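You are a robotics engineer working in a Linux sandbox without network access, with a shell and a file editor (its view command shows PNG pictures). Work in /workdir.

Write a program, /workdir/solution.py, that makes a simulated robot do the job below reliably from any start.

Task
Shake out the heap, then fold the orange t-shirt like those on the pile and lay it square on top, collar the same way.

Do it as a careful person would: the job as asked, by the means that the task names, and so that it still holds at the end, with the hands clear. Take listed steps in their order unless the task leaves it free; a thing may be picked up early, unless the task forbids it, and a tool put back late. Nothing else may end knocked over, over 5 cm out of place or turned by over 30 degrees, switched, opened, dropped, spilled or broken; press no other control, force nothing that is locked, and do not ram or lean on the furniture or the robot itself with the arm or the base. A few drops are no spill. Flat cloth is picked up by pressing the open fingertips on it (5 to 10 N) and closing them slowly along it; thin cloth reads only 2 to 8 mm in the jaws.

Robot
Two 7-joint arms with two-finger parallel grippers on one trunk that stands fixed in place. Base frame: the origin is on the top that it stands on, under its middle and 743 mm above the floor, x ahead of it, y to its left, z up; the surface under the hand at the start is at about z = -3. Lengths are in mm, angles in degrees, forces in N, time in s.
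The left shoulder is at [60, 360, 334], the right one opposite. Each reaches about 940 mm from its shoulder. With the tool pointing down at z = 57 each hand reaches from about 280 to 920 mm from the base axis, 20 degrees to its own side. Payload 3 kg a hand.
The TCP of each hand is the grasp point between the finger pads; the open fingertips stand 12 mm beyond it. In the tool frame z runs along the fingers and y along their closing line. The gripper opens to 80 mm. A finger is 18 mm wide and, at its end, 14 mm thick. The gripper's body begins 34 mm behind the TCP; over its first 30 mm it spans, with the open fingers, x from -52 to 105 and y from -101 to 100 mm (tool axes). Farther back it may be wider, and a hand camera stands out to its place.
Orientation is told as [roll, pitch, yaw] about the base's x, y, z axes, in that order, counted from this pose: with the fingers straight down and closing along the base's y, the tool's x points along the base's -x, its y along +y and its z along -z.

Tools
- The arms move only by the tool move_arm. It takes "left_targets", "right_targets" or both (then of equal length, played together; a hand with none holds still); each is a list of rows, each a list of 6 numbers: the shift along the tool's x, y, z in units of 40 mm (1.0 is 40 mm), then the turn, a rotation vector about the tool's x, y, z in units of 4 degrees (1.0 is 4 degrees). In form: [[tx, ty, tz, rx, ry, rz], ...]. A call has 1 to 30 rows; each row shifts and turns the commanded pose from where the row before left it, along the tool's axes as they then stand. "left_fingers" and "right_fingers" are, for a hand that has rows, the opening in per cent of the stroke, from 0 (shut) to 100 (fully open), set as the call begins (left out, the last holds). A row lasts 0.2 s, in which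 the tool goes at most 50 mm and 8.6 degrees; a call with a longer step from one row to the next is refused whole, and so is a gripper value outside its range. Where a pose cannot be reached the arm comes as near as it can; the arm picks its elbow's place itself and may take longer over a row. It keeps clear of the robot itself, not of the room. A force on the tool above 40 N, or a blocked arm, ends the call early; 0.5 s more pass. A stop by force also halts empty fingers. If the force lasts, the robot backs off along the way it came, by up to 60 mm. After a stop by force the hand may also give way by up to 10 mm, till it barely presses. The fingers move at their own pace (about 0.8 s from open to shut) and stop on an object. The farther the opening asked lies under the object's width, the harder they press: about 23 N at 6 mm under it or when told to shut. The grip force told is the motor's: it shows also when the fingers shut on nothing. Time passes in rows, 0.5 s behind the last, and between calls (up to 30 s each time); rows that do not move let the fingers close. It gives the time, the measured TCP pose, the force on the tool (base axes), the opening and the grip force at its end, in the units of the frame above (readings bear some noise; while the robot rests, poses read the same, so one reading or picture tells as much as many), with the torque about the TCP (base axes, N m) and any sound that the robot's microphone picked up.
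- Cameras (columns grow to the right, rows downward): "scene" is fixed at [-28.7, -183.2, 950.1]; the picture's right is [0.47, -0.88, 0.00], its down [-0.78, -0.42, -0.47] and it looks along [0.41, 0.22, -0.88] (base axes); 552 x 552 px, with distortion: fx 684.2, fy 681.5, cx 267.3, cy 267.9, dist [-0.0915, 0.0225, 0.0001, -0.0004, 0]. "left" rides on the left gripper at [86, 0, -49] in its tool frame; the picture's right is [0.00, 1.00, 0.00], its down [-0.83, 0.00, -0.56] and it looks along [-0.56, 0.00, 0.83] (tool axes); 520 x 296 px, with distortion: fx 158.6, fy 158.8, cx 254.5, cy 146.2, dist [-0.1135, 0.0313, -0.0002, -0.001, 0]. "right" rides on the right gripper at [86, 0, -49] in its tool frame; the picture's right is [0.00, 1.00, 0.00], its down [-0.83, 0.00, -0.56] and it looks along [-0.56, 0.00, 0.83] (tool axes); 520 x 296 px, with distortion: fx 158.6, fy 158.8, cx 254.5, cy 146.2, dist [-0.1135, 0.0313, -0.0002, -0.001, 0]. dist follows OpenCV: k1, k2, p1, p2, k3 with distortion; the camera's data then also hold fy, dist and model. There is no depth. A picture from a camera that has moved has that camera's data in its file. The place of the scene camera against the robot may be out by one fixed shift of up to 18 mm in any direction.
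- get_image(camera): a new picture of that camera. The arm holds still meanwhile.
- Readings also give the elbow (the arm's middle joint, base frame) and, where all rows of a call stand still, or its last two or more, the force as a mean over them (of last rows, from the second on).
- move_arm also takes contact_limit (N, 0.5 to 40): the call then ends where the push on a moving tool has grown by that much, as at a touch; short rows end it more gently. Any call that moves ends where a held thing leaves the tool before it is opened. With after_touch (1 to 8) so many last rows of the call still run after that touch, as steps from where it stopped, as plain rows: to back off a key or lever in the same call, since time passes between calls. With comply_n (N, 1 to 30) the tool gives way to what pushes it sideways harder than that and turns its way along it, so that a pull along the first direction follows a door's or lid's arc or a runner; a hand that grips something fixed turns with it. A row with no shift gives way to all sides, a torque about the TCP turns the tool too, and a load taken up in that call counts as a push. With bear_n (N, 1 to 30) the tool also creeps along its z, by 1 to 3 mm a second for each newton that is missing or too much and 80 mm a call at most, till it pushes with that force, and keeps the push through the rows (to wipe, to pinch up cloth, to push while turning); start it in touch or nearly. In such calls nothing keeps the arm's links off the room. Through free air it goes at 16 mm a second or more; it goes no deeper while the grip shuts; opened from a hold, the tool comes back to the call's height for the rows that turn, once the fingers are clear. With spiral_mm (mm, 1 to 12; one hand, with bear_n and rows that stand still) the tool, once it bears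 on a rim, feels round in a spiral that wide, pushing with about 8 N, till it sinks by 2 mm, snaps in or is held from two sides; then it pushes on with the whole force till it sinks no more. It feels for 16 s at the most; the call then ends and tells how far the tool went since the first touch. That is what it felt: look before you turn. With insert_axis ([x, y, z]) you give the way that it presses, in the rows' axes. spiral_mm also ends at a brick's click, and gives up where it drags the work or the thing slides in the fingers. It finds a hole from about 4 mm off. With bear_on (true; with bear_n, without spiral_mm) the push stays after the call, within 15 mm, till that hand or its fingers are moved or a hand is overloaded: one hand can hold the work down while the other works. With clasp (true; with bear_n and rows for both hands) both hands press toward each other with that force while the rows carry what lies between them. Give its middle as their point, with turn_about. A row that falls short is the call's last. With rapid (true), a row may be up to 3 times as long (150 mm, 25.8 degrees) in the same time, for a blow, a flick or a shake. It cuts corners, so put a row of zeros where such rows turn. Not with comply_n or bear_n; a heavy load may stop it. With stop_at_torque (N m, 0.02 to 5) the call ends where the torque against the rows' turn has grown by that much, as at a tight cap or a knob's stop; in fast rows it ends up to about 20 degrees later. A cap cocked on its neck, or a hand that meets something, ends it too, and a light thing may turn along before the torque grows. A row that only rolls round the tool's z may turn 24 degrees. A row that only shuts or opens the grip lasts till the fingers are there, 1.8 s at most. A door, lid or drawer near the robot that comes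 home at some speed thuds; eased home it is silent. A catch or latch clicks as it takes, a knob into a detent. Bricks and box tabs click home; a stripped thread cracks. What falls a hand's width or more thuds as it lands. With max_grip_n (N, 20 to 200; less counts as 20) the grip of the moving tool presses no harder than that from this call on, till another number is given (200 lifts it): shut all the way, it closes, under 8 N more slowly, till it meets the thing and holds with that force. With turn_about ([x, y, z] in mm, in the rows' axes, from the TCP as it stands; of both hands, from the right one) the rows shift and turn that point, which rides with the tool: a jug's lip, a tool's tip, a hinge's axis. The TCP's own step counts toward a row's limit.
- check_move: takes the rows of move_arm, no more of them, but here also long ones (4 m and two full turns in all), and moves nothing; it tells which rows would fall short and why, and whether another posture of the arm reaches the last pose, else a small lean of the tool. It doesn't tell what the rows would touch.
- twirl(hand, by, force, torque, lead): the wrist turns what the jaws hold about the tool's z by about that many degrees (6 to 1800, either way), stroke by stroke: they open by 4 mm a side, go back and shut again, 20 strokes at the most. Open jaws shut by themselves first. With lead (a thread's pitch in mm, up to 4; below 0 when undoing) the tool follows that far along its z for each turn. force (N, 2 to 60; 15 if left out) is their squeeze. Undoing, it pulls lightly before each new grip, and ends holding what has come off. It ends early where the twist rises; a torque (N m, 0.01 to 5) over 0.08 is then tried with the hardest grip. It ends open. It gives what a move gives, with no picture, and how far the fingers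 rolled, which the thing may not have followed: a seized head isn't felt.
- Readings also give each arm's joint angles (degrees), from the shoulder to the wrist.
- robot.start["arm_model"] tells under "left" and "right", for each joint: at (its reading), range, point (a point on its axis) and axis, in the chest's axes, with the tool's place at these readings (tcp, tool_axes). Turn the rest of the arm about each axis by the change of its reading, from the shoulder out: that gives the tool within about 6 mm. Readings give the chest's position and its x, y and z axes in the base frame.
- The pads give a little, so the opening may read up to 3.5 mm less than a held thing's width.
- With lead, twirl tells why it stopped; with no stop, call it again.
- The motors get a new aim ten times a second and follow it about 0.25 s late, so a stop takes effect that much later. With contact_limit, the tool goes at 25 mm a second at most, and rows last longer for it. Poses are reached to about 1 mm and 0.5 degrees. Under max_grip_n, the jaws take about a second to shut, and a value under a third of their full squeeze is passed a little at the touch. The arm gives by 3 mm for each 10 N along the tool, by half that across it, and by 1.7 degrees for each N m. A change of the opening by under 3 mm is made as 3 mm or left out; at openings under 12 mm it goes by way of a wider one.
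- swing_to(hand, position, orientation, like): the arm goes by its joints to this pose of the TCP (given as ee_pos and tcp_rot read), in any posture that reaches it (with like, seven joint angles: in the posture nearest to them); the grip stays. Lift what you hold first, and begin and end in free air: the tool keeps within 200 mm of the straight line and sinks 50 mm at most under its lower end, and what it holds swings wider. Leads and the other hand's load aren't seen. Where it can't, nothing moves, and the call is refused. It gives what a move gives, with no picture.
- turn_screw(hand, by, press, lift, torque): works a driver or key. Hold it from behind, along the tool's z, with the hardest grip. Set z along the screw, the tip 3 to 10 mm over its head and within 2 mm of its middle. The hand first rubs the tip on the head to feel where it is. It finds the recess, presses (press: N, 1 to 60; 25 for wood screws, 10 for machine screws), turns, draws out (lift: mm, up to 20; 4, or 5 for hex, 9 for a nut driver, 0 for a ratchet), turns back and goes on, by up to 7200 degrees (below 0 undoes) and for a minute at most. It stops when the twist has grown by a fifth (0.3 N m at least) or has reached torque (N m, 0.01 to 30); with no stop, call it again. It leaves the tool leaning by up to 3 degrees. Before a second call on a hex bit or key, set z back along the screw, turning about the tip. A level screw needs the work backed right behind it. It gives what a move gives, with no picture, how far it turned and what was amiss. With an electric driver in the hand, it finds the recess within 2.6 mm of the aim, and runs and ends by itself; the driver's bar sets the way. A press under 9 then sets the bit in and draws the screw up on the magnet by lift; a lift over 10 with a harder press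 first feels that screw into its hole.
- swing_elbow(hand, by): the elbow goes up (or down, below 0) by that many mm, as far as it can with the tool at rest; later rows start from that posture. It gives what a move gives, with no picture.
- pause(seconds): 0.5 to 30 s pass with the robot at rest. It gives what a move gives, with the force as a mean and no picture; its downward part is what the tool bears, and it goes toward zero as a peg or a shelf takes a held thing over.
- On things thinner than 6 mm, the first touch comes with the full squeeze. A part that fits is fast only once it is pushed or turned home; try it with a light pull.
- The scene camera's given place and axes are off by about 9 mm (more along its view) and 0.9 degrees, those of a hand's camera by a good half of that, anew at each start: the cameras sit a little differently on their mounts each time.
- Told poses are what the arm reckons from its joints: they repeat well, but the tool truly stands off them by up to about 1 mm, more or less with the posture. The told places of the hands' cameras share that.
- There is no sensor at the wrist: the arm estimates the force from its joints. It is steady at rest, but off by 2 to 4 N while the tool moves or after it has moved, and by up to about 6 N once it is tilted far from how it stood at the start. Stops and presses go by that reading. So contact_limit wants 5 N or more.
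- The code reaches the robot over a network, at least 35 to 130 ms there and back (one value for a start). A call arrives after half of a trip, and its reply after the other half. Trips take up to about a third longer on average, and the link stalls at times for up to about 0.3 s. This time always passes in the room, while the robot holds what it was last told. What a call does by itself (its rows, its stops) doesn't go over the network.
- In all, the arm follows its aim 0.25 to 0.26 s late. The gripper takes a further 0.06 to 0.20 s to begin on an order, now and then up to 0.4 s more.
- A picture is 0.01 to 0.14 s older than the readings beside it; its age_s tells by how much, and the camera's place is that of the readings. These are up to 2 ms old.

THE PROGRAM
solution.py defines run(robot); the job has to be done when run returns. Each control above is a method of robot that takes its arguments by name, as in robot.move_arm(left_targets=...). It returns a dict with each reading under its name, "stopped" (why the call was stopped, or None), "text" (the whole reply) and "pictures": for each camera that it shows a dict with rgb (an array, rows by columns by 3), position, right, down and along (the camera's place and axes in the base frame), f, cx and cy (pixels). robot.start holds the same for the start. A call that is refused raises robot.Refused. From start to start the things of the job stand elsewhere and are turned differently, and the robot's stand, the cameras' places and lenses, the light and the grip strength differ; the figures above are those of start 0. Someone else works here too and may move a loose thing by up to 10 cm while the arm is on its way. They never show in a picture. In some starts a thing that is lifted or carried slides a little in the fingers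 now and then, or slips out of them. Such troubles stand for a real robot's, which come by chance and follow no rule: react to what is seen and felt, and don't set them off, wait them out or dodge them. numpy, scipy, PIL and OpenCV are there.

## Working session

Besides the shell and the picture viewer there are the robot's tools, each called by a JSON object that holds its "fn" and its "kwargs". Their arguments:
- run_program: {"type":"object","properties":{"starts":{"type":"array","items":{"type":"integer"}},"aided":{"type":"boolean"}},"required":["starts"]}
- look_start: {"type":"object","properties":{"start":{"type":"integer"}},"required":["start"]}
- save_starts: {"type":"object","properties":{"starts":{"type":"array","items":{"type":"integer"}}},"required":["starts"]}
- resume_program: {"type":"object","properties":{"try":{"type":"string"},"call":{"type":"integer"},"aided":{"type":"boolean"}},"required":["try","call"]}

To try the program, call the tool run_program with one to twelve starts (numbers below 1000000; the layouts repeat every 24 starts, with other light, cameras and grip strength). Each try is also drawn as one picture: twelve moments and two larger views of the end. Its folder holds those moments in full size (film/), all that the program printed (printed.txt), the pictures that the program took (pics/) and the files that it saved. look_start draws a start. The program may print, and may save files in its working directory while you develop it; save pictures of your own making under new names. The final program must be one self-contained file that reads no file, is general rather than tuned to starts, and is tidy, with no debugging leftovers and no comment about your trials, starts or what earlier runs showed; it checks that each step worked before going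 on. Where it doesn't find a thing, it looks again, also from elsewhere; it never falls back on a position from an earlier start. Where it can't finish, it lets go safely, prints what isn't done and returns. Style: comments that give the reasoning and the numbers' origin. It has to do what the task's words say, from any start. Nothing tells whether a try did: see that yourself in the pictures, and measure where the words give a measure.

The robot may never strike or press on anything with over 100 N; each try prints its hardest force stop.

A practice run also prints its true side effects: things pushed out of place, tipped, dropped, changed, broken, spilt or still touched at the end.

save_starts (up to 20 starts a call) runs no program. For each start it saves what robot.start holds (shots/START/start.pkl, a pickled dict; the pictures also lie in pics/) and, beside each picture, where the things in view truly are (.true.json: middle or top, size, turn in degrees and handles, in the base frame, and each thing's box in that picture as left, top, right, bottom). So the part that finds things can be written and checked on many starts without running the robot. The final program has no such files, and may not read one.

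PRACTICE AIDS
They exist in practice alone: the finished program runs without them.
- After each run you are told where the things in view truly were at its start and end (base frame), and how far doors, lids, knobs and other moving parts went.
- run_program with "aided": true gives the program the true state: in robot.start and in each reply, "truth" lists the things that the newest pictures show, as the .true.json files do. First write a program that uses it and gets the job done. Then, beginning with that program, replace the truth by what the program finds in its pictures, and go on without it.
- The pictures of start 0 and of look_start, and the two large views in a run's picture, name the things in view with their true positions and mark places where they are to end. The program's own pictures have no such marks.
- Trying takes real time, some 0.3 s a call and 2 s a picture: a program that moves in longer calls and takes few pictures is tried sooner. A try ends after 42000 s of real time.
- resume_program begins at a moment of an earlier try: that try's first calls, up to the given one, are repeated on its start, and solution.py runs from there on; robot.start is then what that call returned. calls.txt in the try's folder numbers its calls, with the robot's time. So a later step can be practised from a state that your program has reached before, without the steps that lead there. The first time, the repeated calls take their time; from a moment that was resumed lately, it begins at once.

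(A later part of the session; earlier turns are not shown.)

{"fn": "run_program", "kwargs": {"starts": [145,162,170,179,211,192,237,231,243,263,274,269], "aided": true}}

```text
start 145: the program ran to its end; ended at 541 s after 246 calls; force stops 0; side effects: none; picture: runs/042_start145/film.png
truly, at the start (base frame, mm): orange t-shirt middle [239.0, -25.0, 33.0], its own corners (two of the hem, then the upper outer ends) [[269.0, 32.0, -1.0], [262.0, -37.0, -1.0], [155.0, -82.0, 2.0], [196.0, -14.0, -2.0]], the middle of its top edge [211.0, -12.0, 66.0], 17% lying open; folded orange t-shirt middle [597.0, 203.0, 29.0], turned 65.0 degrees; folded orange t-shirt middle [585.0, 210.0, 8.0], turned 63.0 degrees
truly, at the end (base frame, mm): orange t-shirt middle [279.0, -114.0, 3.0], its own corners (two of the hem, then the upper outer ends) [[483.0, -239.0, 23.0], [399.0, -329.0, -1.0], [68.0, -203.0, -1.0], [165.0, -66.0, 12.0]], the middle of its top edge [123.0, 38.0, -1.0], 68% lying open
Beginning anew: a fold came out untidy
Not done: the shirt is not folded and on the pile

start 162: the program ran to its end; ended at 618 s after 305 calls; force stops 1, the hardest at 40 N; side effects: none; picture: runs/042_start162/film.png
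truly, at the start (base frame, mm): orange t-shirt middle [296.0, 52.0, 32.0], its own corners (two of the hem, then the upper outer ends) [[289.0, -12.0, -2.0], [270.0, 54.0, -2.0], [352.0, 137.0, 1.0], [340.0, 58.0, -2.0]], the middle of its top edge [326.0, 51.0, 65.0], 17% lying open
truly, at the end (base frame, mm): orange t-shirt middle [450.0, 122.0, 4.0], its own corners (two of the hem, then the upper outer ends) [[556.0, -104.0, 12.0], [534.0, -114.0, 13.0], [463.0, 260.0, 16.0], [369.0, 216.0, 11.0]], the middle of its top edge [361.0, 321.0, -2.0], 50% lying open
Beginning anew: a fold could not be made
Not done: the shirt is not folded and on the pile

start 170: the program ran to its end; ended at 657 s after 395 calls; force stops 0; side effects: none; picture: runs/042_start170/film.png
truly, at the start (base frame, mm): orange t-shirt middle [412.0, -149.0, 34.0], its own corners (two of the hem, then the upper outer ends) [[361.0, -110.0, 0.0], [427.0, -128.0, 0.0], [454.0, -241.0, 3.0], [393.0, -190.0, 0.0]], the middle of its top edge [394.0, -175.0, 67.0], 17% lying open; folded orange t-shirt middle [445.0, 353.0, 30.0], turned 122.0 degrees; folded orange t-shirt middle [433.0, 347.0, 9.0], turned 119.0 degrees
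truly, at the end (base frame, mm): orange t-shirt middle [456.0, 354.0, 54.0], its own corners (two of the hem, then the upper outer ends) [[389.0, 262.0, 47.0], [326.0, 353.0, 48.0], [433.0, 295.0, 67.0], [494.0, 279.0, 48.0]], the middle of its top edge [359.0, 294.0, 44.0], 27% lying open; folded orange t-shirt middle [445.0, 353.0, 30.0], turned 122.0 degrees; folded orange t-shirt middle [433.0, 347.0, 9.0], turned 119.0 degrees
The shirt is folded and lies on the pile.

start 179: the program ran to its end; ended at 340 s after 190 calls; force stops 0; side effects: none; picture: runs/042_start179/film.png
truly, at the start (base frame, mm): orange t-shirt middle [330.0, 77.0, 31.0], its own corners (two of the hem, then the upper outer ends) [[277.0, 39.0, -3.0], [314.0, 98.0, -3.0], [430.0, 91.0, 0.0], [363.0, 47.0, -3.0]], the middle of its top edge [349.0, 53.0, 64.0], 17% lying open
truly, at the end (base frame, mm): orange t-shirt middle [450.0, 50.0, 4.0], its own corners (two of the hem, then the upper outer ends) [[602.0, -140.0, 25.0], [580.0, -156.0, 15.0], [436.0, 178.0, 11.0], [339.0, 104.0, 11.0]], the middle of its top edge [309.0, 211.0, -2.0], 47% lying open
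Beginning anew: a fold came out untidy
Not done: the shirt is not folded and on the pile

start 211: the program ran to its end; ended at 459 s after 257 calls; force stops 0; side effects: none; picture: runs/042_start211/film.png
truly, at the start (base frame, mm): orange t-shirt middle [182.0, -45.0, 27.0], its own corners (two of the hem, then the upper outer ends) [[155.0, 14.0, -6.0], [206.0, -33.0, -6.0], [179.0, -146.0, -4.0], [148.0, -72.0, -7.0]], the middle of its top edge [156.0, -60.0, 61.0], 17% lying open; folded orange t-shirt middle [400.0, 371.0, 23.0], turned 62.0 degrees; folded orange t-shirt middle [395.0, 380.0, 3.0], turned 60.0 degrees
truly, at the end (base frame, mm): orange t-shirt middle [406.0, 371.0, 47.0], its own corners (two of the hem, then the upper outer ends) [[245.0, 359.0, 38.0], [351.0, 449.0, 50.0], [419.0, 440.0, 51.0], [355.0, 397.0, 40.0]], the middle of its top edge [310.0, 418.0, 40.0], 29% lying open; folded orange t-shirt middle [400.0, 371.0, 23.0], turned 62.0 degrees; folded orange t-shirt middle [395.0, 380.0, 3.0], turned 60.0 degrees
The shirt is folded and lies on the pile.

start 192: the program ran to its end; ended at 934 s after 480 calls; force stops 0; side effects: none; picture: runs/042_start192/film.png
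truly, at the start (base frame, mm): orange t-shirt middle [351.0, -211.0, 29.0], its own corners (two of the hem, then the upper outer ends) [[325.0, -152.0, -4.0], [375.0, -200.0, -4.0], [344.0, -312.0, -2.0], [315.0, -238.0, -5.0]], the middle of its top edge [324.0, -225.0, 63.0], 17% lying open
truly, at the end (base frame, mm): orange t-shirt middle [392.0, 299.0, 49.0], its own corners (two of the hem, then the upper outer ends) [[277.0, 260.0, 42.0], [314.0, 419.0, 36.0], [400.0, 374.0, 53.0], [345.0, 335.0, 47.0]], the middle of its top edge [286.0, 330.0, 37.0], 29% lying open; folded orange t-shirt middle [382.0, 284.0, 25.0], turned 78.0 degrees; folded orange t-shirt middle [375.0, 290.0, 4.0], turned 76.0 degrees
The shirt is folded and lies on the pile.

start 237: the program ran to its end; ended at 751 s after 421 calls; force stops 0; side effects: none; picture: runs/042_start237/film.png
truly, at the start (base frame, mm): orange t-shirt middle [191.0, -36.0, 31.0], its own corners (two of the hem, then the upper outer ends) [[160.0, 20.0, -3.0], [214.0, -23.0, -3.0], [194.0, -137.0, 0.0], [158.0, -66.0, -3.0]], the middle of its top edge [165.0, -53.0, 65.0], 17% lying open; folded orange t-shirt middle [301.0, 408.0, 27.0], turned 116.0 degrees; folded orange t-shirt middle [288.0, 404.0, 6.0], turned 113.0 degrees
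truly, at the end (base frame, mm): orange t-shirt middle [313.0, 427.0, 51.0], its own corners (two of the hem, then the upper outer ends) [[259.0, 372.0, 65.0], [155.0, 485.0, 14.0], [248.0, 471.0, 52.0], [252.0, 416.0, 49.0]], the middle of its top edge [224.0, 382.0, 45.0], 27% lying open; folded orange t-shirt middle [301.0, 408.0, 27.0], turned 116.0 degrees; folded orange t-shirt middle [288.0, 404.0, 6.0], turned 113.0 degrees
The shirt is folded and lies on the pile.

start 231: the program ran to its end; ended at 1197 s after 596 calls; force stops 0; side effects: none; picture: runs/042_start231/film.png
truly, at the start (base frame, mm): orange t-shirt middle [200.0, 131.0, 26.0], its own corners (two of the hem, then the upper outer ends) [[155.0, 84.0, -7.0], [180.0, 148.0, -7.0], [295.0, 163.0, -5.0], [238.0, 108.0, -8.0]], the middle of its top edge [223.0, 111.0, 60.0], 17% lying open
truly, at the end (base frame, mm): orange t-shirt middle [-280.0, -45.0, 43.0], its own corners (two of the hem, then the upper outer ends) [[-183.0, -3.0, 37.0], [-296.0, -84.0, 41.0], [-185.0, -148.0, 26.0], [-175.0, -99.0, 34.0]], the middle of its top edge [-177.0, -147.0, 16.0], 33% lying open; folded orange t-shirt middle [-275.0, -44.0, 22.0], turned -126.0 degrees; folded orange t-shirt middle [-261.0, -55.0, 1.0], turned -127.0 degrees
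Stacking went wrong: a hand fell short of its aim
Stacking went wrong: a hand fell short of its aim
The shirt is folded and lies on the pile.

start 243: the program ran to its end; ended at 233 s after 123 calls; force stops 0; side effects: none; picture: runs/042_start243/film.png
truly, at the start (base frame, mm): orange t-shirt middle [258.0, 10.0, 25.0], its own corners (two of the hem, then the upper outer ends) [[305.0, 55.0, -9.0], [276.0, -8.0, -9.0], [161.0, -18.0, -6.0], [221.0, 35.0, -9.0]], the middle of its top edge [235.0, 31.0, 59.0], 17% lying open; folded orange t-shirt middle [677.0, 173.0, 21.0], turned 50.0 degrees; folded orange t-shirt middle [667.0, 183.0, 0.0], turned 48.0 degrees
truly, at the end (base frame, mm): orange t-shirt middle [296.0, 35.0, -5.0], its own corners (two of the hem, then the upper outer ends) [[444.0, 283.0, -8.0], [520.0, 128.0, 9.0], [193.0, -15.0, 9.0], [75.0, 163.0, 1.0]], the middle of its top edge [136.0, -114.0, -8.0], 71% lying open
Beginning anew: a fold came out untidy
Not done: the shirt is not folded and on the pile

start 263: the program ran to its end; ended at 470 s after 243 calls; force stops 0; side effects: none; picture: runs/042_start263/film.png
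truly, at the start (base frame, mm): orange t-shirt middle [167.0, 23.0, 35.0], its own corners (two of the hem, then the upper outer ends) [[230.0, 4.0, 1.0], [160.0, -2.0, 1.0], [95.0, 93.0, 3.0], [170.0, 67.0, 0.0]], the middle of its top edge [174.0, 53.0, 68.0], 17% lying open; folded orange t-shirt middle [332.0, -362.0, 31.0], turned -52.0 degrees; folded orange t-shirt middle [349.0, -368.0, 10.0], turned -55.0 degrees
truly, at the end (base frame, mm): orange t-shirt middle [436.0, 14.0, 6.0], its own corners (two of the hem, then the upper outer ends) [[667.0, -56.0, 13.0], [663.0, -85.0, 13.0], [349.0, 107.0, 16.0], [303.0, -36.0, 16.0]], the middle of its top edge [234.0, 86.0, 1.0], 48% lying open; folded orange t-shirt middle [332.0, -362.0, 31.0], turned -52.0 degrees; folded orange t-shirt middle [349.0, -368.0, 10.0], turned -55.0 degrees
Beginning anew: a fold could not be made
Not done: the shirt is not folded and on the pile

start 274: the program ran to its end; ended at 654 s after 388 calls; force stops 0; side effects: none; picture: runs/042_start274/film.png
truly, at the start (base frame, mm): orange t-shirt middle [205.0, 128.0, 32.0], its own corners (two of the hem, then the upper outer ends) [[232.0, 187.0, -2.0], [228.0, 118.0, -2.0], [124.0, 67.0, 1.0], [161.0, 138.0, -2.0]], the middle of its top edge [176.0, 139.0, 65.0], 17% lying open; folded orange t-shirt middle [697.0, 143.0, 28.0], turned 33.0 degrees; folded orange t-shirt middle [701.0, 157.0, 7.0], turned 31.0 degrees
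truly, at the end (base frame, mm): orange t-shirt middle [713.0, 129.0, 52.0], its own corners (two of the hem, then the upper outer ends) [[617.0, 212.0, 49.0], [696.0, 251.0, 55.0], [685.0, 144.0, 57.0], [658.0, 73.0, 47.0]], the middle of its top edge [679.0, 234.0, 57.0], 26% lying open; folded orange t-shirt middle [697.0, 143.0, 28.0], turned 33.0 degrees; folded orange t-shirt middle [701.0, 157.0, 7.0], turned 31.0 degrees
The shirt is folded and lies on the pile.

start 269: the program ran to its end; ended at 854 s after 441 calls; force stops 0; side effects: none; picture: runs/042_start269/film.png
truly, at the start (base frame, mm): orange t-shirt middle [223.0, 96.0, 30.0], its own corners (two of the hem, then the upper outer ends) [[202.0, 34.0, -4.0], [198.0, 104.0, -4.0], [296.0, 166.0, -1.0], [267.0, 92.0, -4.0]], the middle of its top edge [253.0, 88.0, 63.0], 17% lying open
truly, at the end (base frame, mm): orange t-shirt middle [-207.0, -69.0, 45.0], its own corners (two of the hem, then the upper outer ends) [[-52.0, -84.0, 35.0], [-152.0, -201.0, 26.0], [-183.0, -145.0, 47.0], [-178.0, -108.0, 46.0]], the middle of its top edge [-124.0, -127.0, 43.0], 32% lying open; folded orange t-shirt middle [-215.0, -60.0, 26.0], turned -128.0 degrees; folded orange t-shirt middle [-202.0, -74.0, 5.0], turned -131.0 degrees
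The shirt is folded and lies on the pile.
```

```bash
cd /workdir; for d in runs/042_*; do echo "== ${d: -3} $(grep VARIANT $d/log.txt | cut -d' ' -f3-) end $(tail -1 $d/log.txt | cut -d' ' -f1): $(grep -E 'SMOOTH|FLAT' $d/log.txt | sed -E 's/\.[0-9]*//g; s/\[[0-9]+s\] //; s/SMOOTH //; s/FLAT (\w)\w+ flaw ([0-9]+).*/=\1\2;/; s/ +/ /g; s/\[ /[/; s/ None//' | tr '\n' ' ')"; done; python3 dev/folds.py view/a.jpg 255 042 145 162 237 231 170 179 243 263 211 192 274 269
```

```text
== 145 8 4 end [3093s]: [0 16 0 0 0 0 ] =F16; [0 39 0 0 0 0] 1 [0 24 0 2 18 10] 4 [0 36 0 0 2 0 ] =F35; [10 3 9 4 0 9] =F20; 
== 162 8 4 end [2530s]: [59 20 0 0 12 48] 0 [25 21 0 0 6 36] 5 [16 8 0 0 0 13] 5 [16 2 0 0 0 3] =F15; 
== 170 11 4 end [3451s]: [50 0 0 0 19 45] 5 [26 0 0 0 8 30] 5 [20 0 0 0 0 8] 0 [6 0 1 0 0 0] =F23; 
== 179 11 4 end [1958s]: [93 17 0 0 23 62 ] 0 [13 0 0 0 19 37] 5 [0 3 0 0 19 26] 5 [28 0 0 0 0 16] 0 [0 0 0 0 1 18] 5 [13 1 0 0 0 3] =F14; 
== 192 14 4 end [4463s]: [57 22 0 0 26 29 ] 0 [30 6 0 0 0 0 ] 0 [30 7 0 0 0 3] =F30; [37 36 0 0 10 13] 0 [32 48 3 0 1 11 ] 1 [47 36 2 0 11 8 ] 1 [54 29 1 0 11 6] 1 [53 28 0 0 9 5] =F53; [52 7 36 1 6 1] 0 [41 10 43 0 0 0 ] 0 [40 11 51 0 0 0 ] 2 [40 11 51 0 0 0 ] =F40; [34 3 0 0 3 3] 0 [24 5 0 0 0 0] 0 [21 6 4 0 0 0 ] =F21; 
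== 211 14 4 end [2734s]: [10 2 0 0 0 0 ] =F13; 
== 231 8 10 end [5290s]: [0 0 5 45 52 29] 4 [47 34 35 1 32 20 ] 0 [2 19 18 0 30 20] 4 [8 20 14 0 14 11] 4 [5 17 14 1 3 5] =T16; [15 0 0 54 12 41] 3 [0 29 0 53 9 40] 5 [3 57 0 62 0 17] 1 [0 19 0 61 7 19] 5 [0 57 0 61 0 2] =F57; [10 2 0 0 0 0 ] =F15; 
== 237 8 10 end [3490s]: [3 1 0 0 112 119] =F111; [0 1 0 1 41 1] 4 [0 4 1 0 28 0 ] 4 [0 5 0 1 31 0 ] =T26; [0 0 0 0 0 0] =F16; 
== 243 11 10 end [1667s]: [29 0 0 0 8 3] 0 [16 0 0 0 0 0 ] =F16; 
== 263 11 10 end [2572s]: [17 0 0 0 122 72] 5 [17 0 0 0 122 72] =F111; [3 0 0 0 0 0 ] =F14; 
== 269 14 10 end [3621s]: [0 0 0 0 15 51] 5 [23 0 0 0 0 1] 0 [1 0 0 0 0 2] =F12; 
== 274 14 10 end [3247s]: [27 4 0 0 0 9] 0 [15 0 0 0 0 0 ] =F15; 
```

View /workdir/view/a.jpg

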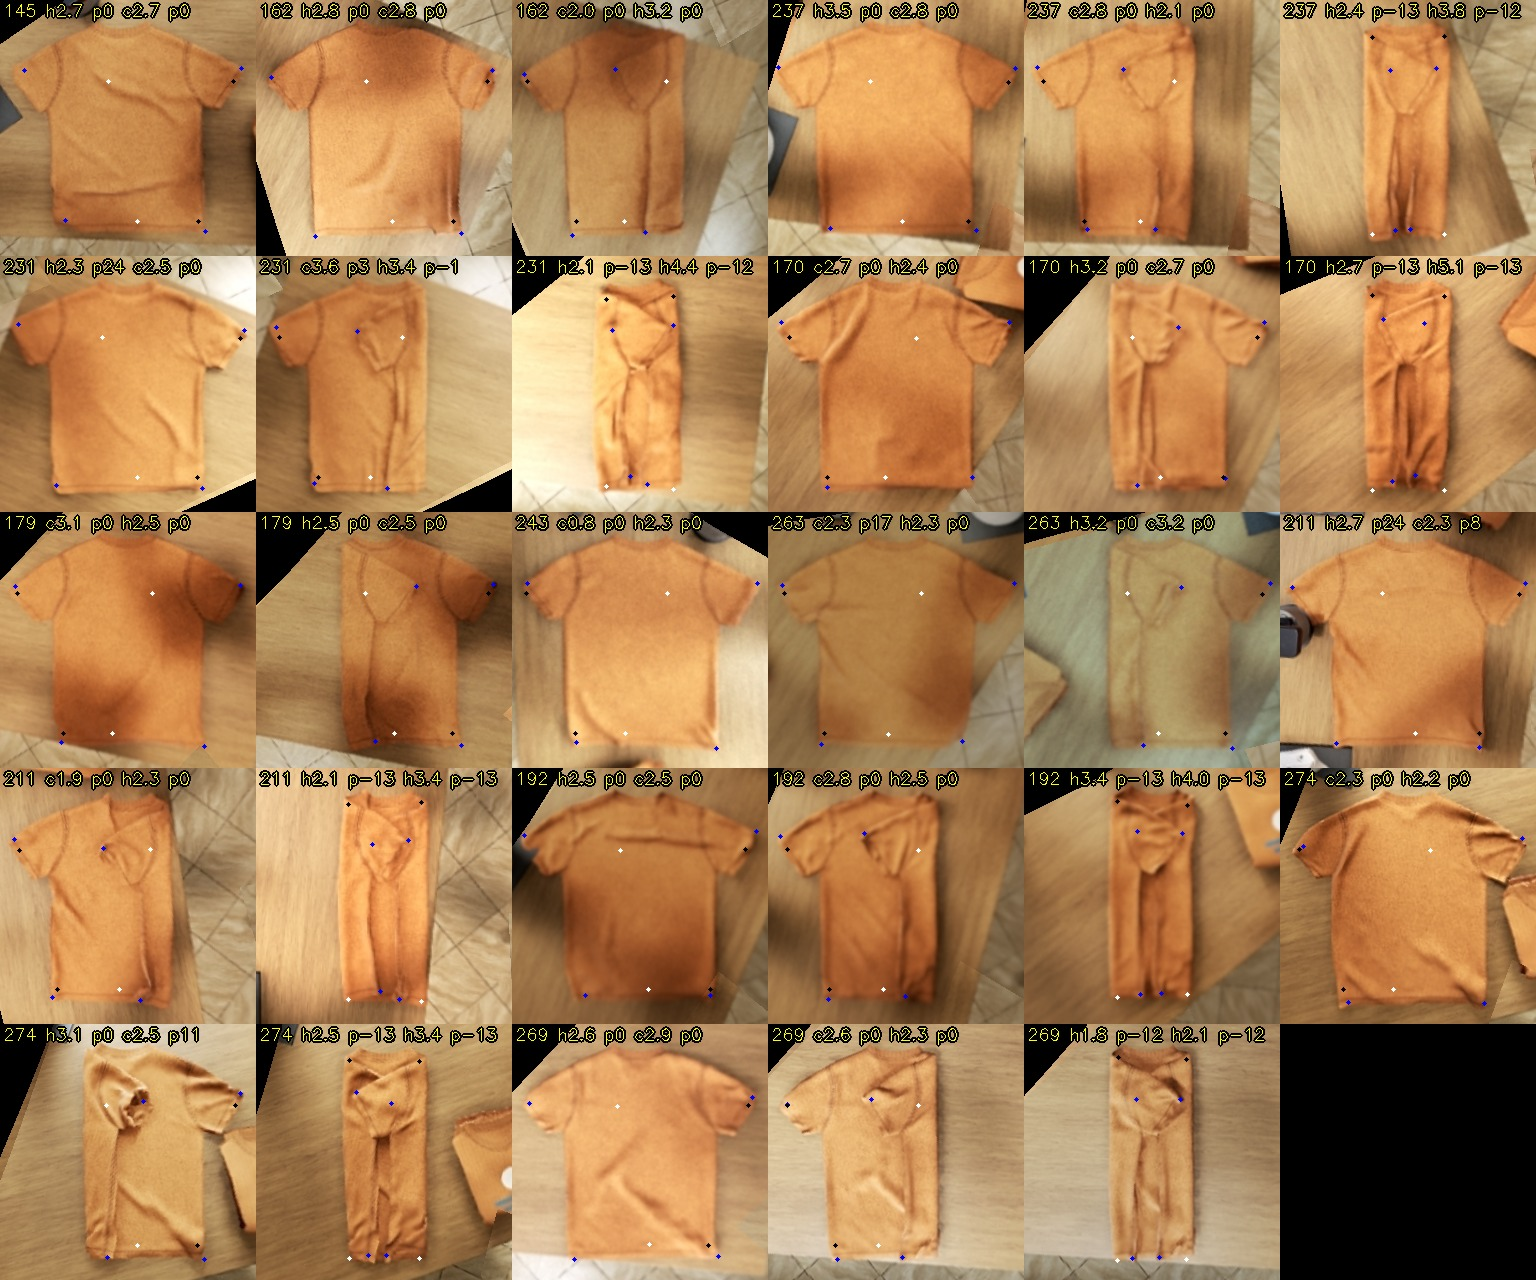

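```bash
cd /workdir; for n in 145 243 179 162 263; do echo == $n; grep -E "SEE|FOLD|SLID|READY|FAIL|CHECK|fold>pinch|pinch>stay|fold>bear|SETB" runs/042_start$n/log.txt | sed -E 's/array//g; s/([0-9])\.[0-9]{3,}/\1/g; s/ F\[[^]]*\]//g; s/ J\[[^]]*\]//g; s/ +/ /g' | tail -$([ $n = 162 -o $n = 263 ] && echo 20 || echo 5) | cut -c1-210; done; python3 dev/ends.py /tmp/a.png 4 350 runs/042_start{170,211,192,237,231,274,269}:-1; REACH=330 NOFIT=1 python3 dev/show.py /tmp/b.png 5 280 runs/042_start{145,243,179,162,263}:-1; python3 -c "
import cv2,numpy as np
cv2.imwrite('view/a.jpg',np.vstack([cv2.imread('/tmp/a.png'),cv2.imread('/tmp/b.png')]))"
```

```text
== 145
[2992s] FOLD [ 503.4 -220.6 144.5] -7 pilel@0=-8 piler@0=10 mastL@6=28
[2997s] READY -8 ['right', 'left'] pilel@0=-7 piler@0=10 mastL@6=28
[3031s] t=521.8 fold>pinch 2 0 {'max_grip_n': 20} r:[577.2, -77.5, 13.0, 144.6, -0.2, 4.1] w2.7 l:[365.8, 172.4, 13.1, -35.3, -3.3, -4.4] w2.7
[3064s] t=525.6 fold>bear 16 None r:[497.6, -189.7, 17.2, 144.4, 0.4, 0.1] w2.7 l:[200.6, -59.6, 20.2, -35.6, 0.0, -0.2] w2.7
[3090s] SEE (([2.8, 1.1]), 1) flaw 43
== 243
[1524s] FOLD [525.2 127.9 212. ] -0 fingr@0=-0 pilel@4=6 jointR@0=22
[1529s] READY 6 ['right', 'left'] pilel@0=-20 fingr@0=-0 nearr@2=22
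[1582s] t=211.5 fold>pinch 2 0 {'max_grip_n': 20} r:[373.6, -270.9, 5.0, 32.1, 0.5, 4.5] w0.8 l:[585.2, -8.7, 5.2, -147.6, -0.1, -4.7] w2.3
[1631s] t=215.6 fold>bear 17 None r:[204.0, -0.2, 15.7, 32.2, 0.1, 0.2] w0.8 l:[523.9, 88.5, 11.9, -148.2, 0.1, 0.2] w2.3
[1663s] SEE (([-2.4, -2.2]), 0) flaw 49
== 179
[1823s] READY 25 ['right', 'left'] farr@0=24 jointR@0=24 jointL@6=86
[1863s] t=319.2 fold>pinch 2 0 {'max_grip_n': 20} r:[724.4, 1.5, 10.4, 133.4, 2.6, 2.3] w15.4 l:[565.1, 288.8, 10.6, -46.4, -0.1, -4.5] w14.0
[1871s] t=319.9 pinch>stay 1 None r:[724.6, 1.4, 10.6, 133.4, 2.6, 2.3] w2.5 l:[565.0, 288.4, 11.0, -46.4, -0.1, -4.5] w2.5
[1915s] t=323.7 fold>bear 16 None r:[629.1, -89.7, 16.3, 133.6, 0.0, -0.5] w2.5 l:[362.3, 97.0, 20.9, -46.6, -0.1, -0.2] w2.5
[1954s] SEE (([-2.5, 16.9]), -2) flaw 39
== 162
[1883s] SEE (([0.4, 0.3]), -0) flaw 21
[1883s] FOLD [ 448.5 -76.9 -294.8] -76 farr@0=-77 jointR@0=-77 arms@2=-46
[1893s] READY 14 ['left', 'right'] jointL@6=47 nearl@6=71 arms@0=118
[2033s] SLID (([ 12.3, -99.5]), 45)
[2040s] SEE (([ 0.8, -0.7]), -0) flaw 20
[2040s] FOLD [ 544.4 -106.6 -249.3] 30 arms@0=31 farl@6=36 jointL@6=36
[2097s] READY 30 ['left', 'right'] jointL@0=48 nearl@0=71 arms@0=134
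[2174s] SLID (([-3. , -4.8]), 0)
[2181s] SEE (([1.5, 2.6]), -0) flaw 20
[2181s] FOLD [ 546.9 -107.3 111.2] 31 arms@0=31 farl@6=37 jointL@6=37
[2218s] READY 30 ['left', 'right'] jointL@0=48 nearl@0=71 arms@0=137
[2288s] SLID (([-3. , -4.7]), 0)
[2295s] SEE (([0.3, 2. ]), -0) flaw 19
[2295s] FOLD [ 550.5 -108.8 111.7] 32 farl@6=32 jointL@6=32 arms@0=33
[2331s] READY 30 ['left', 'right'] jointL@6=48 nearl@6=71 arms@6=136
[2409s] SLID (([ 2., -0.]), -0)
[2415s] SEE (([-1.3, -0.1]), 0) flaw 20
[2415s] FOLD [ 550.3 -108.1 111.7] 32 farl@6=32 jointL@6=32 arms@0=33
[2435s] READY 29 ['left', 'right'] jointL@6=39 nearl@6=63 arms@0=135
[2526s] SLID (([2.1, 6.9]), 0)
== 263
[2147s] READY 23 ['left', 'right'] farl@6=23 jointL@6=23 jointR@1=24
[2204s] t=374.3 fold>pinch 2 0 {'max_grip_n': 20} l:[248.9, 133.5, 20.5, -116.2, 20.1, -4.4] w16.4 r:[186.0, -9.3, 16.1, 64.1, -11.9, -4.5] w15.8
[2213s] t=375.1 pinch>stay 1 None l:[249.2, 132.9, 20.0, -116.2, 20.0, -4.4] w0.0 r:[186.2, -8.8, 15.8, 64.1, -11.9, -4.6] w1.6
[2243s] SEE (([-4.7, -0. ]), -0) flaw 14
[2243s] FOLD [ 624.4 -136. 153.7] 15 jointL@0=16 farl@6=20 jointR@0=24
[2249s] READY 16 ['left', 'right'] jointL@0=16 farl@6=20 jointR@0=24
[2299s] t=401.4 fold>pinch 2 0 {'max_grip_n': 20} l:[255.9, 128.2, 19.3, -116.2, 12.6, -4.2] w29.3 r:[202.1, -13.9, 16.1, 64.0, -11.4, -1.6] w30.0
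[2309s] t=402.2 pinch>stay 1 None l:[255.8, 128.2, 19.5, -116.2, 12.6, -4.2] w13.4 r:[202.5, -13.7, 16.2, 64.0, -11.4, -1.7] w14.9
[2319s] t=403.0 pinch>stay 1 None l:[255.8, 128.2, 19.6, -116.1, 12.6, -4.1] w0.0 r:[202.1, -14.0, 16.2, 63.9, -11.3, -1.3] w3.4
[2330s] t=403.8 pinch>stay 1 None l:[255.8, 128.2, 19.6, -116.1, 12.6, -4.1] w0.0 r:[202.1, -14.0, 16.2, 63.9, -11.3, -1.3] w3.4
[2370s] SEE (([-1.4, -1.2]), 0) flaw 14
[2370s] FOLD [ 626.2 -135.6 154.2] 14 jointL@0=15 farl@6=20 jointR@0=24
[2376s] READY 15 ['left', 'right'] jointL@0=15 farl@6=20 jointR@0=24
[2421s] t=429.2 fold>pinch 3 0 {'max_grip_n': 20} l:[263.8, 126.4, 20.4, -115.7, 9.6, -4.7] w32.0 r:[209.5, -19.9, 15.7, 64.2, -10.4, -1.0] w32.2
[2431s] t=430.1 pinch>stay 1 None l:[263.8, 126.3, 20.5, -115.7, 9.6, -4.7] w16.0 r:[209.9, -19.8, 15.8, 64.0, -10.4, -1.1] w16.9
[2440s] t=430.9 pinch>stay 1 None l:[263.8, 126.3, 20.5, -115.7, 9.6, -4.6] w0.2 r:[209.5, -19.7, 15.7, 63.9, -10.4, -0.9] w3.0
[2475s] SEE (([-2.7, -0.6]), 0) flaw 16
[2475s] FOLD [ 628.9 -136.2 154.3] 16 jointL@0=16 farl@6=19 jointR@0=24
[2484s] READY 25 ['left', 'right'] jointL@6=69 piler@0=88 nearl@6=90
[2568s] SLID (([ -0.8, -84.4]), 8)Traceback (most recent call last):
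  File "<string>", line 3, in <module>
    cv2.imwrite('view/a.jpg',np.vstack([cv2.imread('/tmp/a.png'),cv2.imread('/tmp/b.png')]))
                             ~~~~~~~~~^^^^^^^^^^^^^^^^^^^^^^^^^^^^^^^^^^^^^^^^^^^^^^^^^^^^^
    return _nx.concatenate(arrs, 0, dtype=dtype, casting=casting)
           ~~~~~~~~~~~~~~~^^^^^^^^^^^^^^^^^^^^^^^^^^^^^^^^^^^^^^^
ValueError: all the input array dimensions except for the concatenation axis must match exactly, but along dimension 1, the array at index 0 has size 1404 and the array at index 1 has size 1405
```

View /workdir/view/a.jpg

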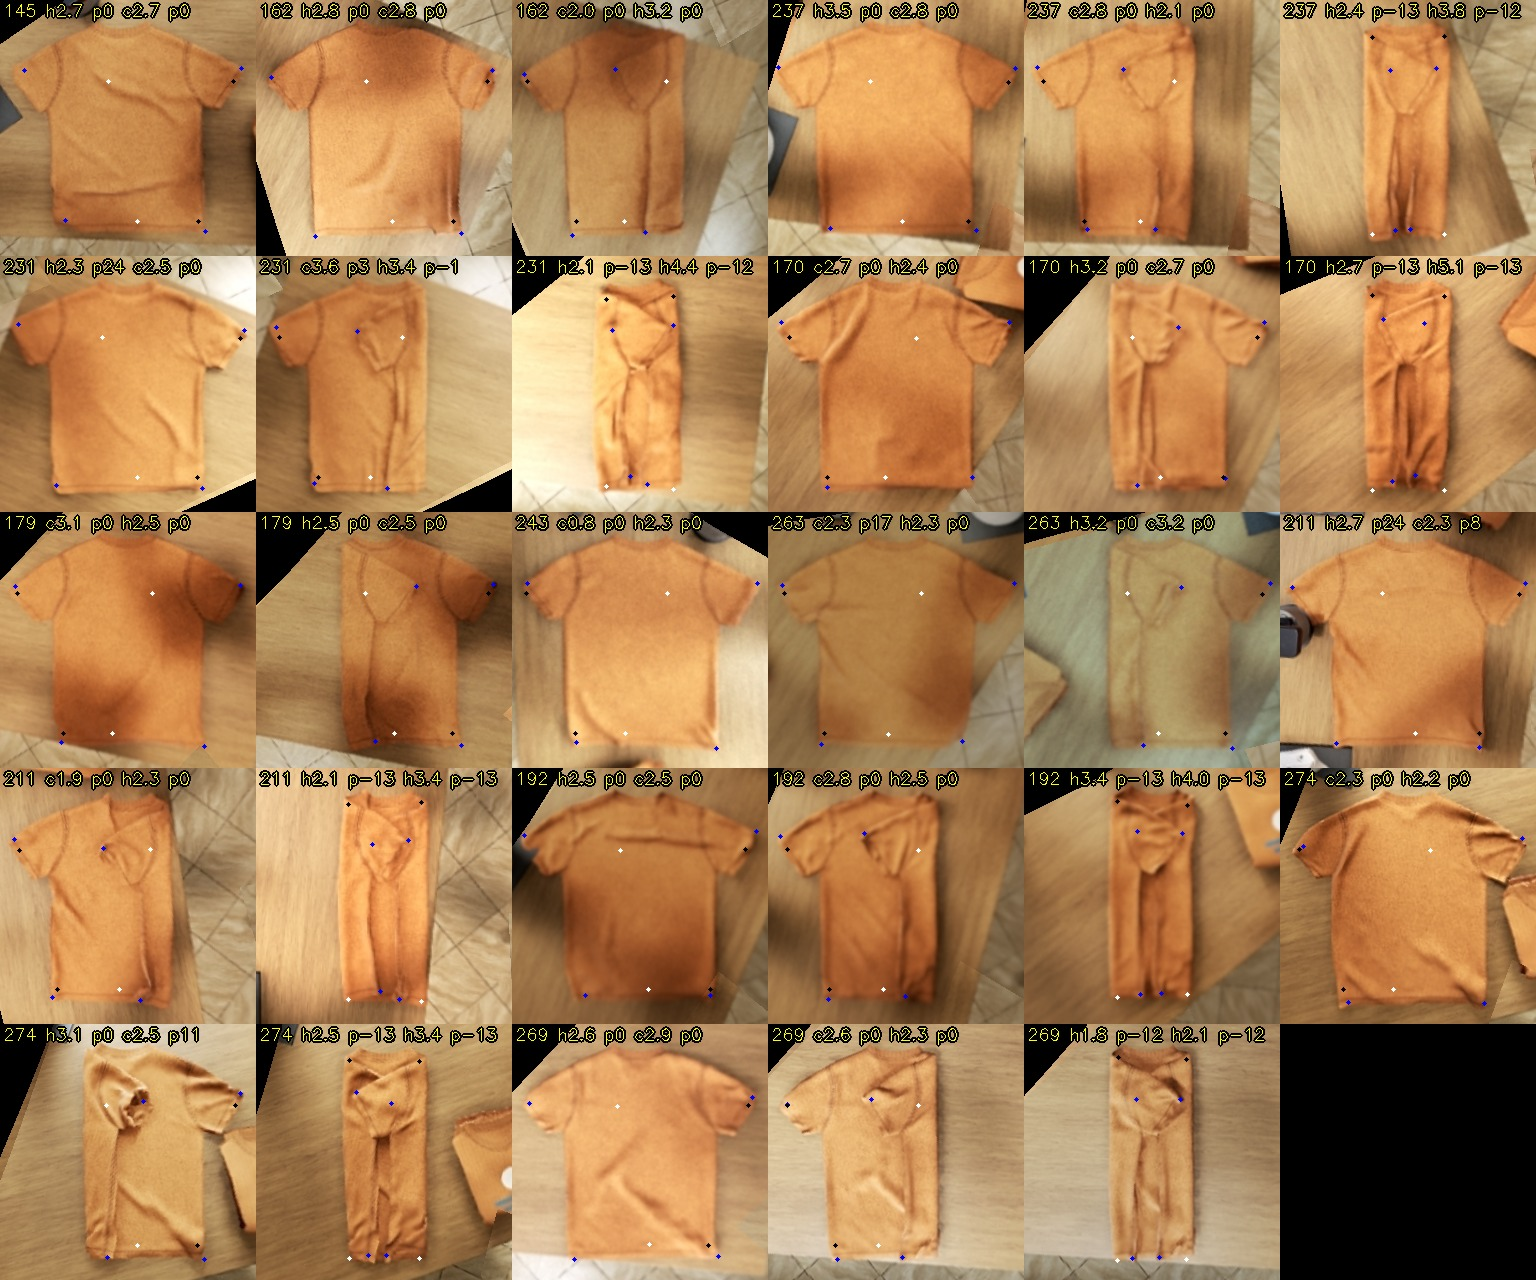

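```bash
cd /workdir && cat > dev/vs.py <<'E'
import cv2,numpy as np,sys
I=[cv2.imread(f) for f in sys.argv[1:]];w=max(i.shape[1] for i in I)
cv2.imwrite('/workdir/view/a.jpg',np.vstack([np.pad(x,((0,0),(0,w-x.shape[1]),(0,0))) for x in I]))
E
rm view/a.jpg; python3 dev/vs.py /tmp/a.png /tmp/b.png; grep -E "SWING|eased" runs/042_start162/log.txt | tail -12 | cut -c1-220 | head -6; for n in 170 211 192 237 231 274 269; do echo == $n; grep -E "QUAD|TUG" runs/042_start$n/log.txt | sed -E 's/\[[0-9]+s\] //; s/\.[0-9]+//g; s/array//; s/ +/ /g; s/pile.*//' | cut -c1-120; done
```

```text
[2313s] eased -3 [] ['left', 'right'] [4.7 7.9 3.6] arms@0=41 farl@6=45 jointL@6=45
[2313s] SWING right [532.2 150.7 180.   -0.3 -13.1  -4.5] it found no way there; nothing moved
[2321s] SWING right [306.5 290.4 123.9  21.7 -13.1  -4.5] it found no way there; nothing moved
[2321s] SWING right [305.3 290.8 124.1  26.4  -5.1  -4.5] it found no way there; nothing moved
[2321s] eased -51 [] ['right', 'left'] [30.8 10.6 24.1] arms@0=-34 farr@0=-3 jointR@0=-3
[2321s] eased -98 [] ['right', 'left'] [34.1 14.  26.5] arms@1=-28 farr@0=-14 jointR@0=-14
== 170
QUAD [[25, 578], [54, 383], [235, 604], [276, 431]] neck [260 517] 
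QUAD [[-96, 108], [-96, -88], [121, 106], [129, -90]] neck [127 4. ] 
TUG 0 [ -79 86 -102. 78. ]
QUAD [[-115, 99], [-98, -94], [95, 121], [114, -88]] neck [114 21] 
TUG 1 [ -82 -75 -102. -78. ]
QUAD [[-121, 97], [-114, -94], [94, 107], [100, -97]] neck [104 4] 
== 211
QUAD [[-109, 98], [-120, -104], [119, 102], [101, -107]] neck [101 0] 
== 192
QUAD [[-206, 600], [-332, 460], [-51, 461], [-163, 326]] neck [-108 394] 
QUAD [[-116, 88], [-118, -96], [97, 99], [83, -144]] neck [103 -25. ] 
== 237
QUAD [[-109, 52], [-112, -97], [77, 105], [99, -141]] neck [ 94 -12] 
TUG 0 [ -94 31 -102. 78. ]
QUAD [[-109, 102], [-128, -84], [78, 107], [91, -144]] neck [ 81 -10] 
TUG 1 [-110 -66. -102. -78. ]
QUAD [[-119, 89], [-125, -94], [72, 107], [91, -142]] neck [ 80 -10] 
== 231
QUAD [[566, 615], [562, 425], [750, 608], [718, 399]] neck [703 507] 
QUAD [[60, 57], [133, -110], [171, 120], [222, -114]] neck [180 -15] 
QUAD [[-87, 79], [-70, -95], [126, 121], [167, -113]] neck [141 -20] 
TUG 1 [ -56 -74 -102. -78. ]
QUAD [[-81, 88], [-111, -93], [131, 109], [113, -152]] neck [141 -44. ] 
TUG 0 [ -69 67 -102. 78. ]
QUAD [[-124, 89], [-103, -100], [113, 120], [120, -138]] neck [139 -25] 
== 274
QUAD [[-113, 83], [-127, -104], [99, 88], [70, -133]] neck [ 97. -41] 
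TUG 0 [ -96 63 -102. 78. ]
QUAD [[-120, 96], [-143, -85], [86, 101], [85, -108]] neck [ 87 -32] 
TUG 1 [-124 -63 -102. -78. ]
QUAD [[-122, 90], [-136, -90], [85, 102], [91, -103]] neck [ 86 -33] 
TUG 1 [-117 -68. -102. -78. ]
QUAD [[-125, 85], [-132, -97], [82, 103], [91, -103]] neck [ 86 -34] 
== 269
QUAD [[436, 579], [425, 389], [658, 567], [646, 379]] neck [649 465] 
QUAD [[12, 66], [3, -79], [213, 103], [197, -123]] neck [206 -7] 
QUAD [[-98, 73], [-56, -101], [127, 132], [163, -76]] neck [135 26] 
QUAD [[-100, 81], [-103, -89], [132, 122], [137, -105]] neck [118 -1] 
TUG 0 [ -90 62 -102. 78. ]
QUAD [[-101, 95], [-103, -89], [131, 121], [137, -105]] neck [113. 3] 
```

View /workdir/view/a.jpg

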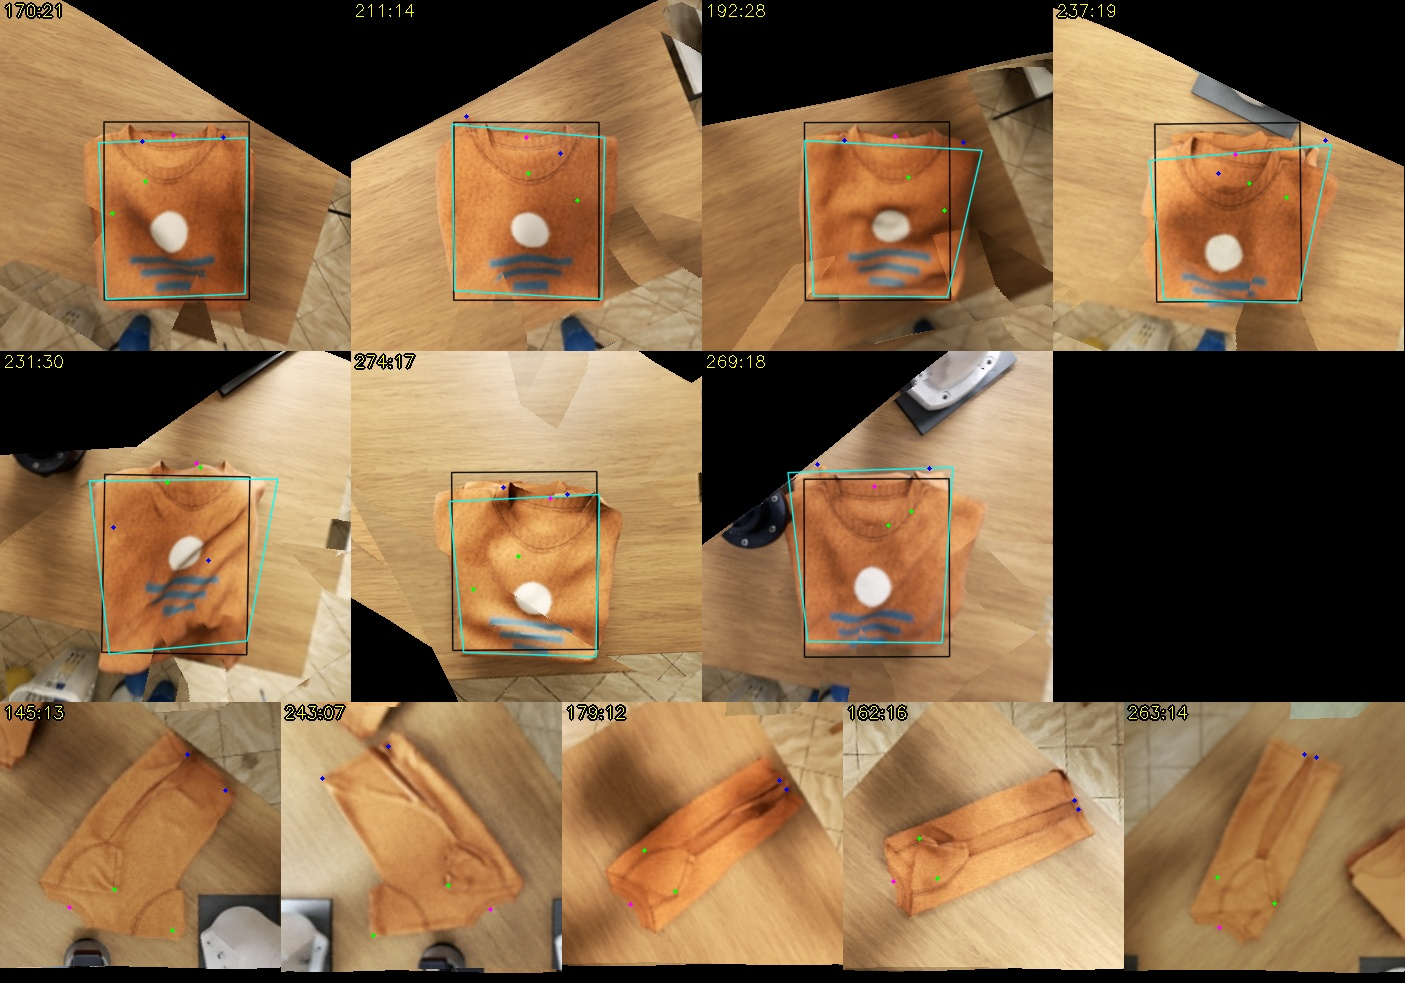

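```bash
cd /workdir && cat > dev/hang.py <<'E'
import sys,glob,json,re,cv2,numpy as np; sys.path.insert(0,'/workdir/dev')
from tile import tile
ims=[];names=[]
for dd in sys.argv[1:]:
    L=[l for l in open(dd+'/log.txt') if 'carry>bear' in l]
    if not L: continue
    t=float(re.findall(r't=([\d.]+)',L[0])[0])
    ks=[int(l.split()[0]) for l in open(dd+'/calls.txt') if 'get_image' in l and float(l.split()[1])>=t][:2]
    for k in ks: ims.append(cv2.imread(glob.glob(dd+'/pics/%03d_*.png'%k)[0])[:250,110:400]); names.append(dd[-3:])
tile(ims,6,'/workdir/view/a.jpg',names)
E
rm view/a.jpg; python3 dev/hang.py runs/042_start{170,211,237,274,231,269}
```

```text
Traceback (most recent call last):
  File "/workdir/dev/hang.py", line 9, in <module>
    for k in ks: ims.append(cv2.imread(glob.glob(dd+'/pics/%03d_*.png'%k)[0])[:250,110:400]); names.append(dd[-3:])
                                       ~~~~~~~~~~~~~~~~~~~~~~~~~~~~~~~~~~^^^
IndexError: list index out of range
```

View /workdir/view/a.jpg

```text
The path /workdir/view/a.jpg does not exist. Please provide a valid path.
```

```bash
cd /workdir && python3 - <<'E'
import json,glob
f=sorted(glob.glob('runs/042_start237/pics/*.json')); print(len(f),[x[-14:-5] for x in f[-3:]],list(json.load(open(f[-1]))))
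E
grep -c get_image runs/042_start237/calls.txt; grep "carry>" runs/042_start237/log.txt | cut -c1-40; ls runs/042_start237/film; grep -n "get_image" runs/042_start237/calls.txt | awk '{printf "%s ",$1}' | sed 's/[0-9]*://g' | tail -c 260; echo; ls runs/042_start237/pics | grep png | cut -c1-3 | tr '\n' ' ' | tail -c 260
```

```text
91 ['/464_left', '/466_left', '/468_left'] ['position', 'right', 'down', 'along', 'f', 'cx', 'cy', 'fy', 'dist', 'model', 'age_s']
88
[2782s] t=625.0 carry>pinch 2 0 {'max_gr
[2910s] t=633.6 carry>bear 30 None   l:[
[2955s] t=637.0 carry>bear 13 None   l:[
[3057s] t=643.6 carry>bear 26 None   l:[
[3086s] t=646.0 carry>stay 1 36   r:[405
[3141s] t=651.7 carry>release 11 32   l:
00_0s.png
01_21s.png
02_64s.png
03_88s.png
04_126s.png
05_165s.png
06_242s.png
07_305s.png
08_382s.png
09_486s.png
10_671s.png
11_751s.png
121 122 143 144 148 149 153 154 170 171 192 193 208 209 213 214 226 227 244 248 250 252 254 256 258 260 262 264 268 270 272 274 276 278 280 284 324 325 335 338 340 342 344 346 348 350 352 366 369 371 373 375 377 379 381 383 397 400 402 404 406 408 410 412 414 
148 149 173 174 179 180 184 185 203 204 233 234 250 251 256 257 270 271 289 294 296 298 300 302 304 306 308 310 314 316 318 320 322 324 327 331 375 376 386 390 392 394 396 398 400 402 404 418 421 423 426 428 430 432 434 436 450 453 455 457 459 462 464 466 468 
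```

```bash
cd /workdir && python3 - <<'E'
import sys; sys.path.insert(0,'dev')
from ed import *
between('dev/hang.py','    ks=','tile(ims','''    k=3+sum('get_image' in l and float(l.split()[1])<t for l in open(dd+'/calls.txt'))
    for f in sorted(glob.glob(dd+'/pics/*.png'))[k:k+2]: ims.append(cv2.imread(f)[:,125:385]); names.append(dd[-3:])
''')
E
python3 dev/hang.py runs/042_start{170,211,237,274,231,269}; for n in 170 211 237 274 231 269; do grep -E "carry>(pinch|stay)" runs/042_start$n/log.txt | sed -E 's/ F\[[^]]*\]//g; s/ J\[[^]]*\]//g; s/\[[0-9]+s\] t=[0-9.]+//; s/\.[0-9],/,/g; s/\{.*\}//'; done
```

```text
 carry>pinch 2 0   l:[600, -21, 17, -48, -13, -4.4] w20.5 r:[712, -147, 19, 131, -12, 4.6] w18.9
 carry>pinch 2 0   l:[354, -147, 13, 1, -13, -4.9] w20.4 r:[523, -140, 12, 182, -12, 4.5] w20.2
 carry>pinch 2 0   l:[362, -158, 17, -187, 13, 4.8] w18.5 r:[531, -179, 15, 172, -13, 4.4] w19.2
 carry>stay 1 36   r:[405, 358, 89, 116, -19, 2.5] w36.4
 carry>pinch 2 0   l:[368, 1, 15, -16, -20, -4.6] w13.9 r:[528, 52, 15, 179, -6, 4.8] w15.1
 carry>pinch 2 0   r:[452, -6, 11, 50, -13, -4.8] w9.0 l:[561, 122, 11, 50, 12, -4.9] w8.2
 carry>pinch 2 0   r:[454, -11, 9, 230, 13, 4.4] w7.8 l:[563, 118, 14, -129, -12, 4.9] w8.8
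 carry>pinch 2 0   r:[381, -19, 16, 49, -13, -4.4] w6.2 l:[490, 106, 16, 49, 13, -4.5] w6.5
 carry>stay 1 36   l:[-53, -65, 146, 48, 49, 84.1] w36.1
```

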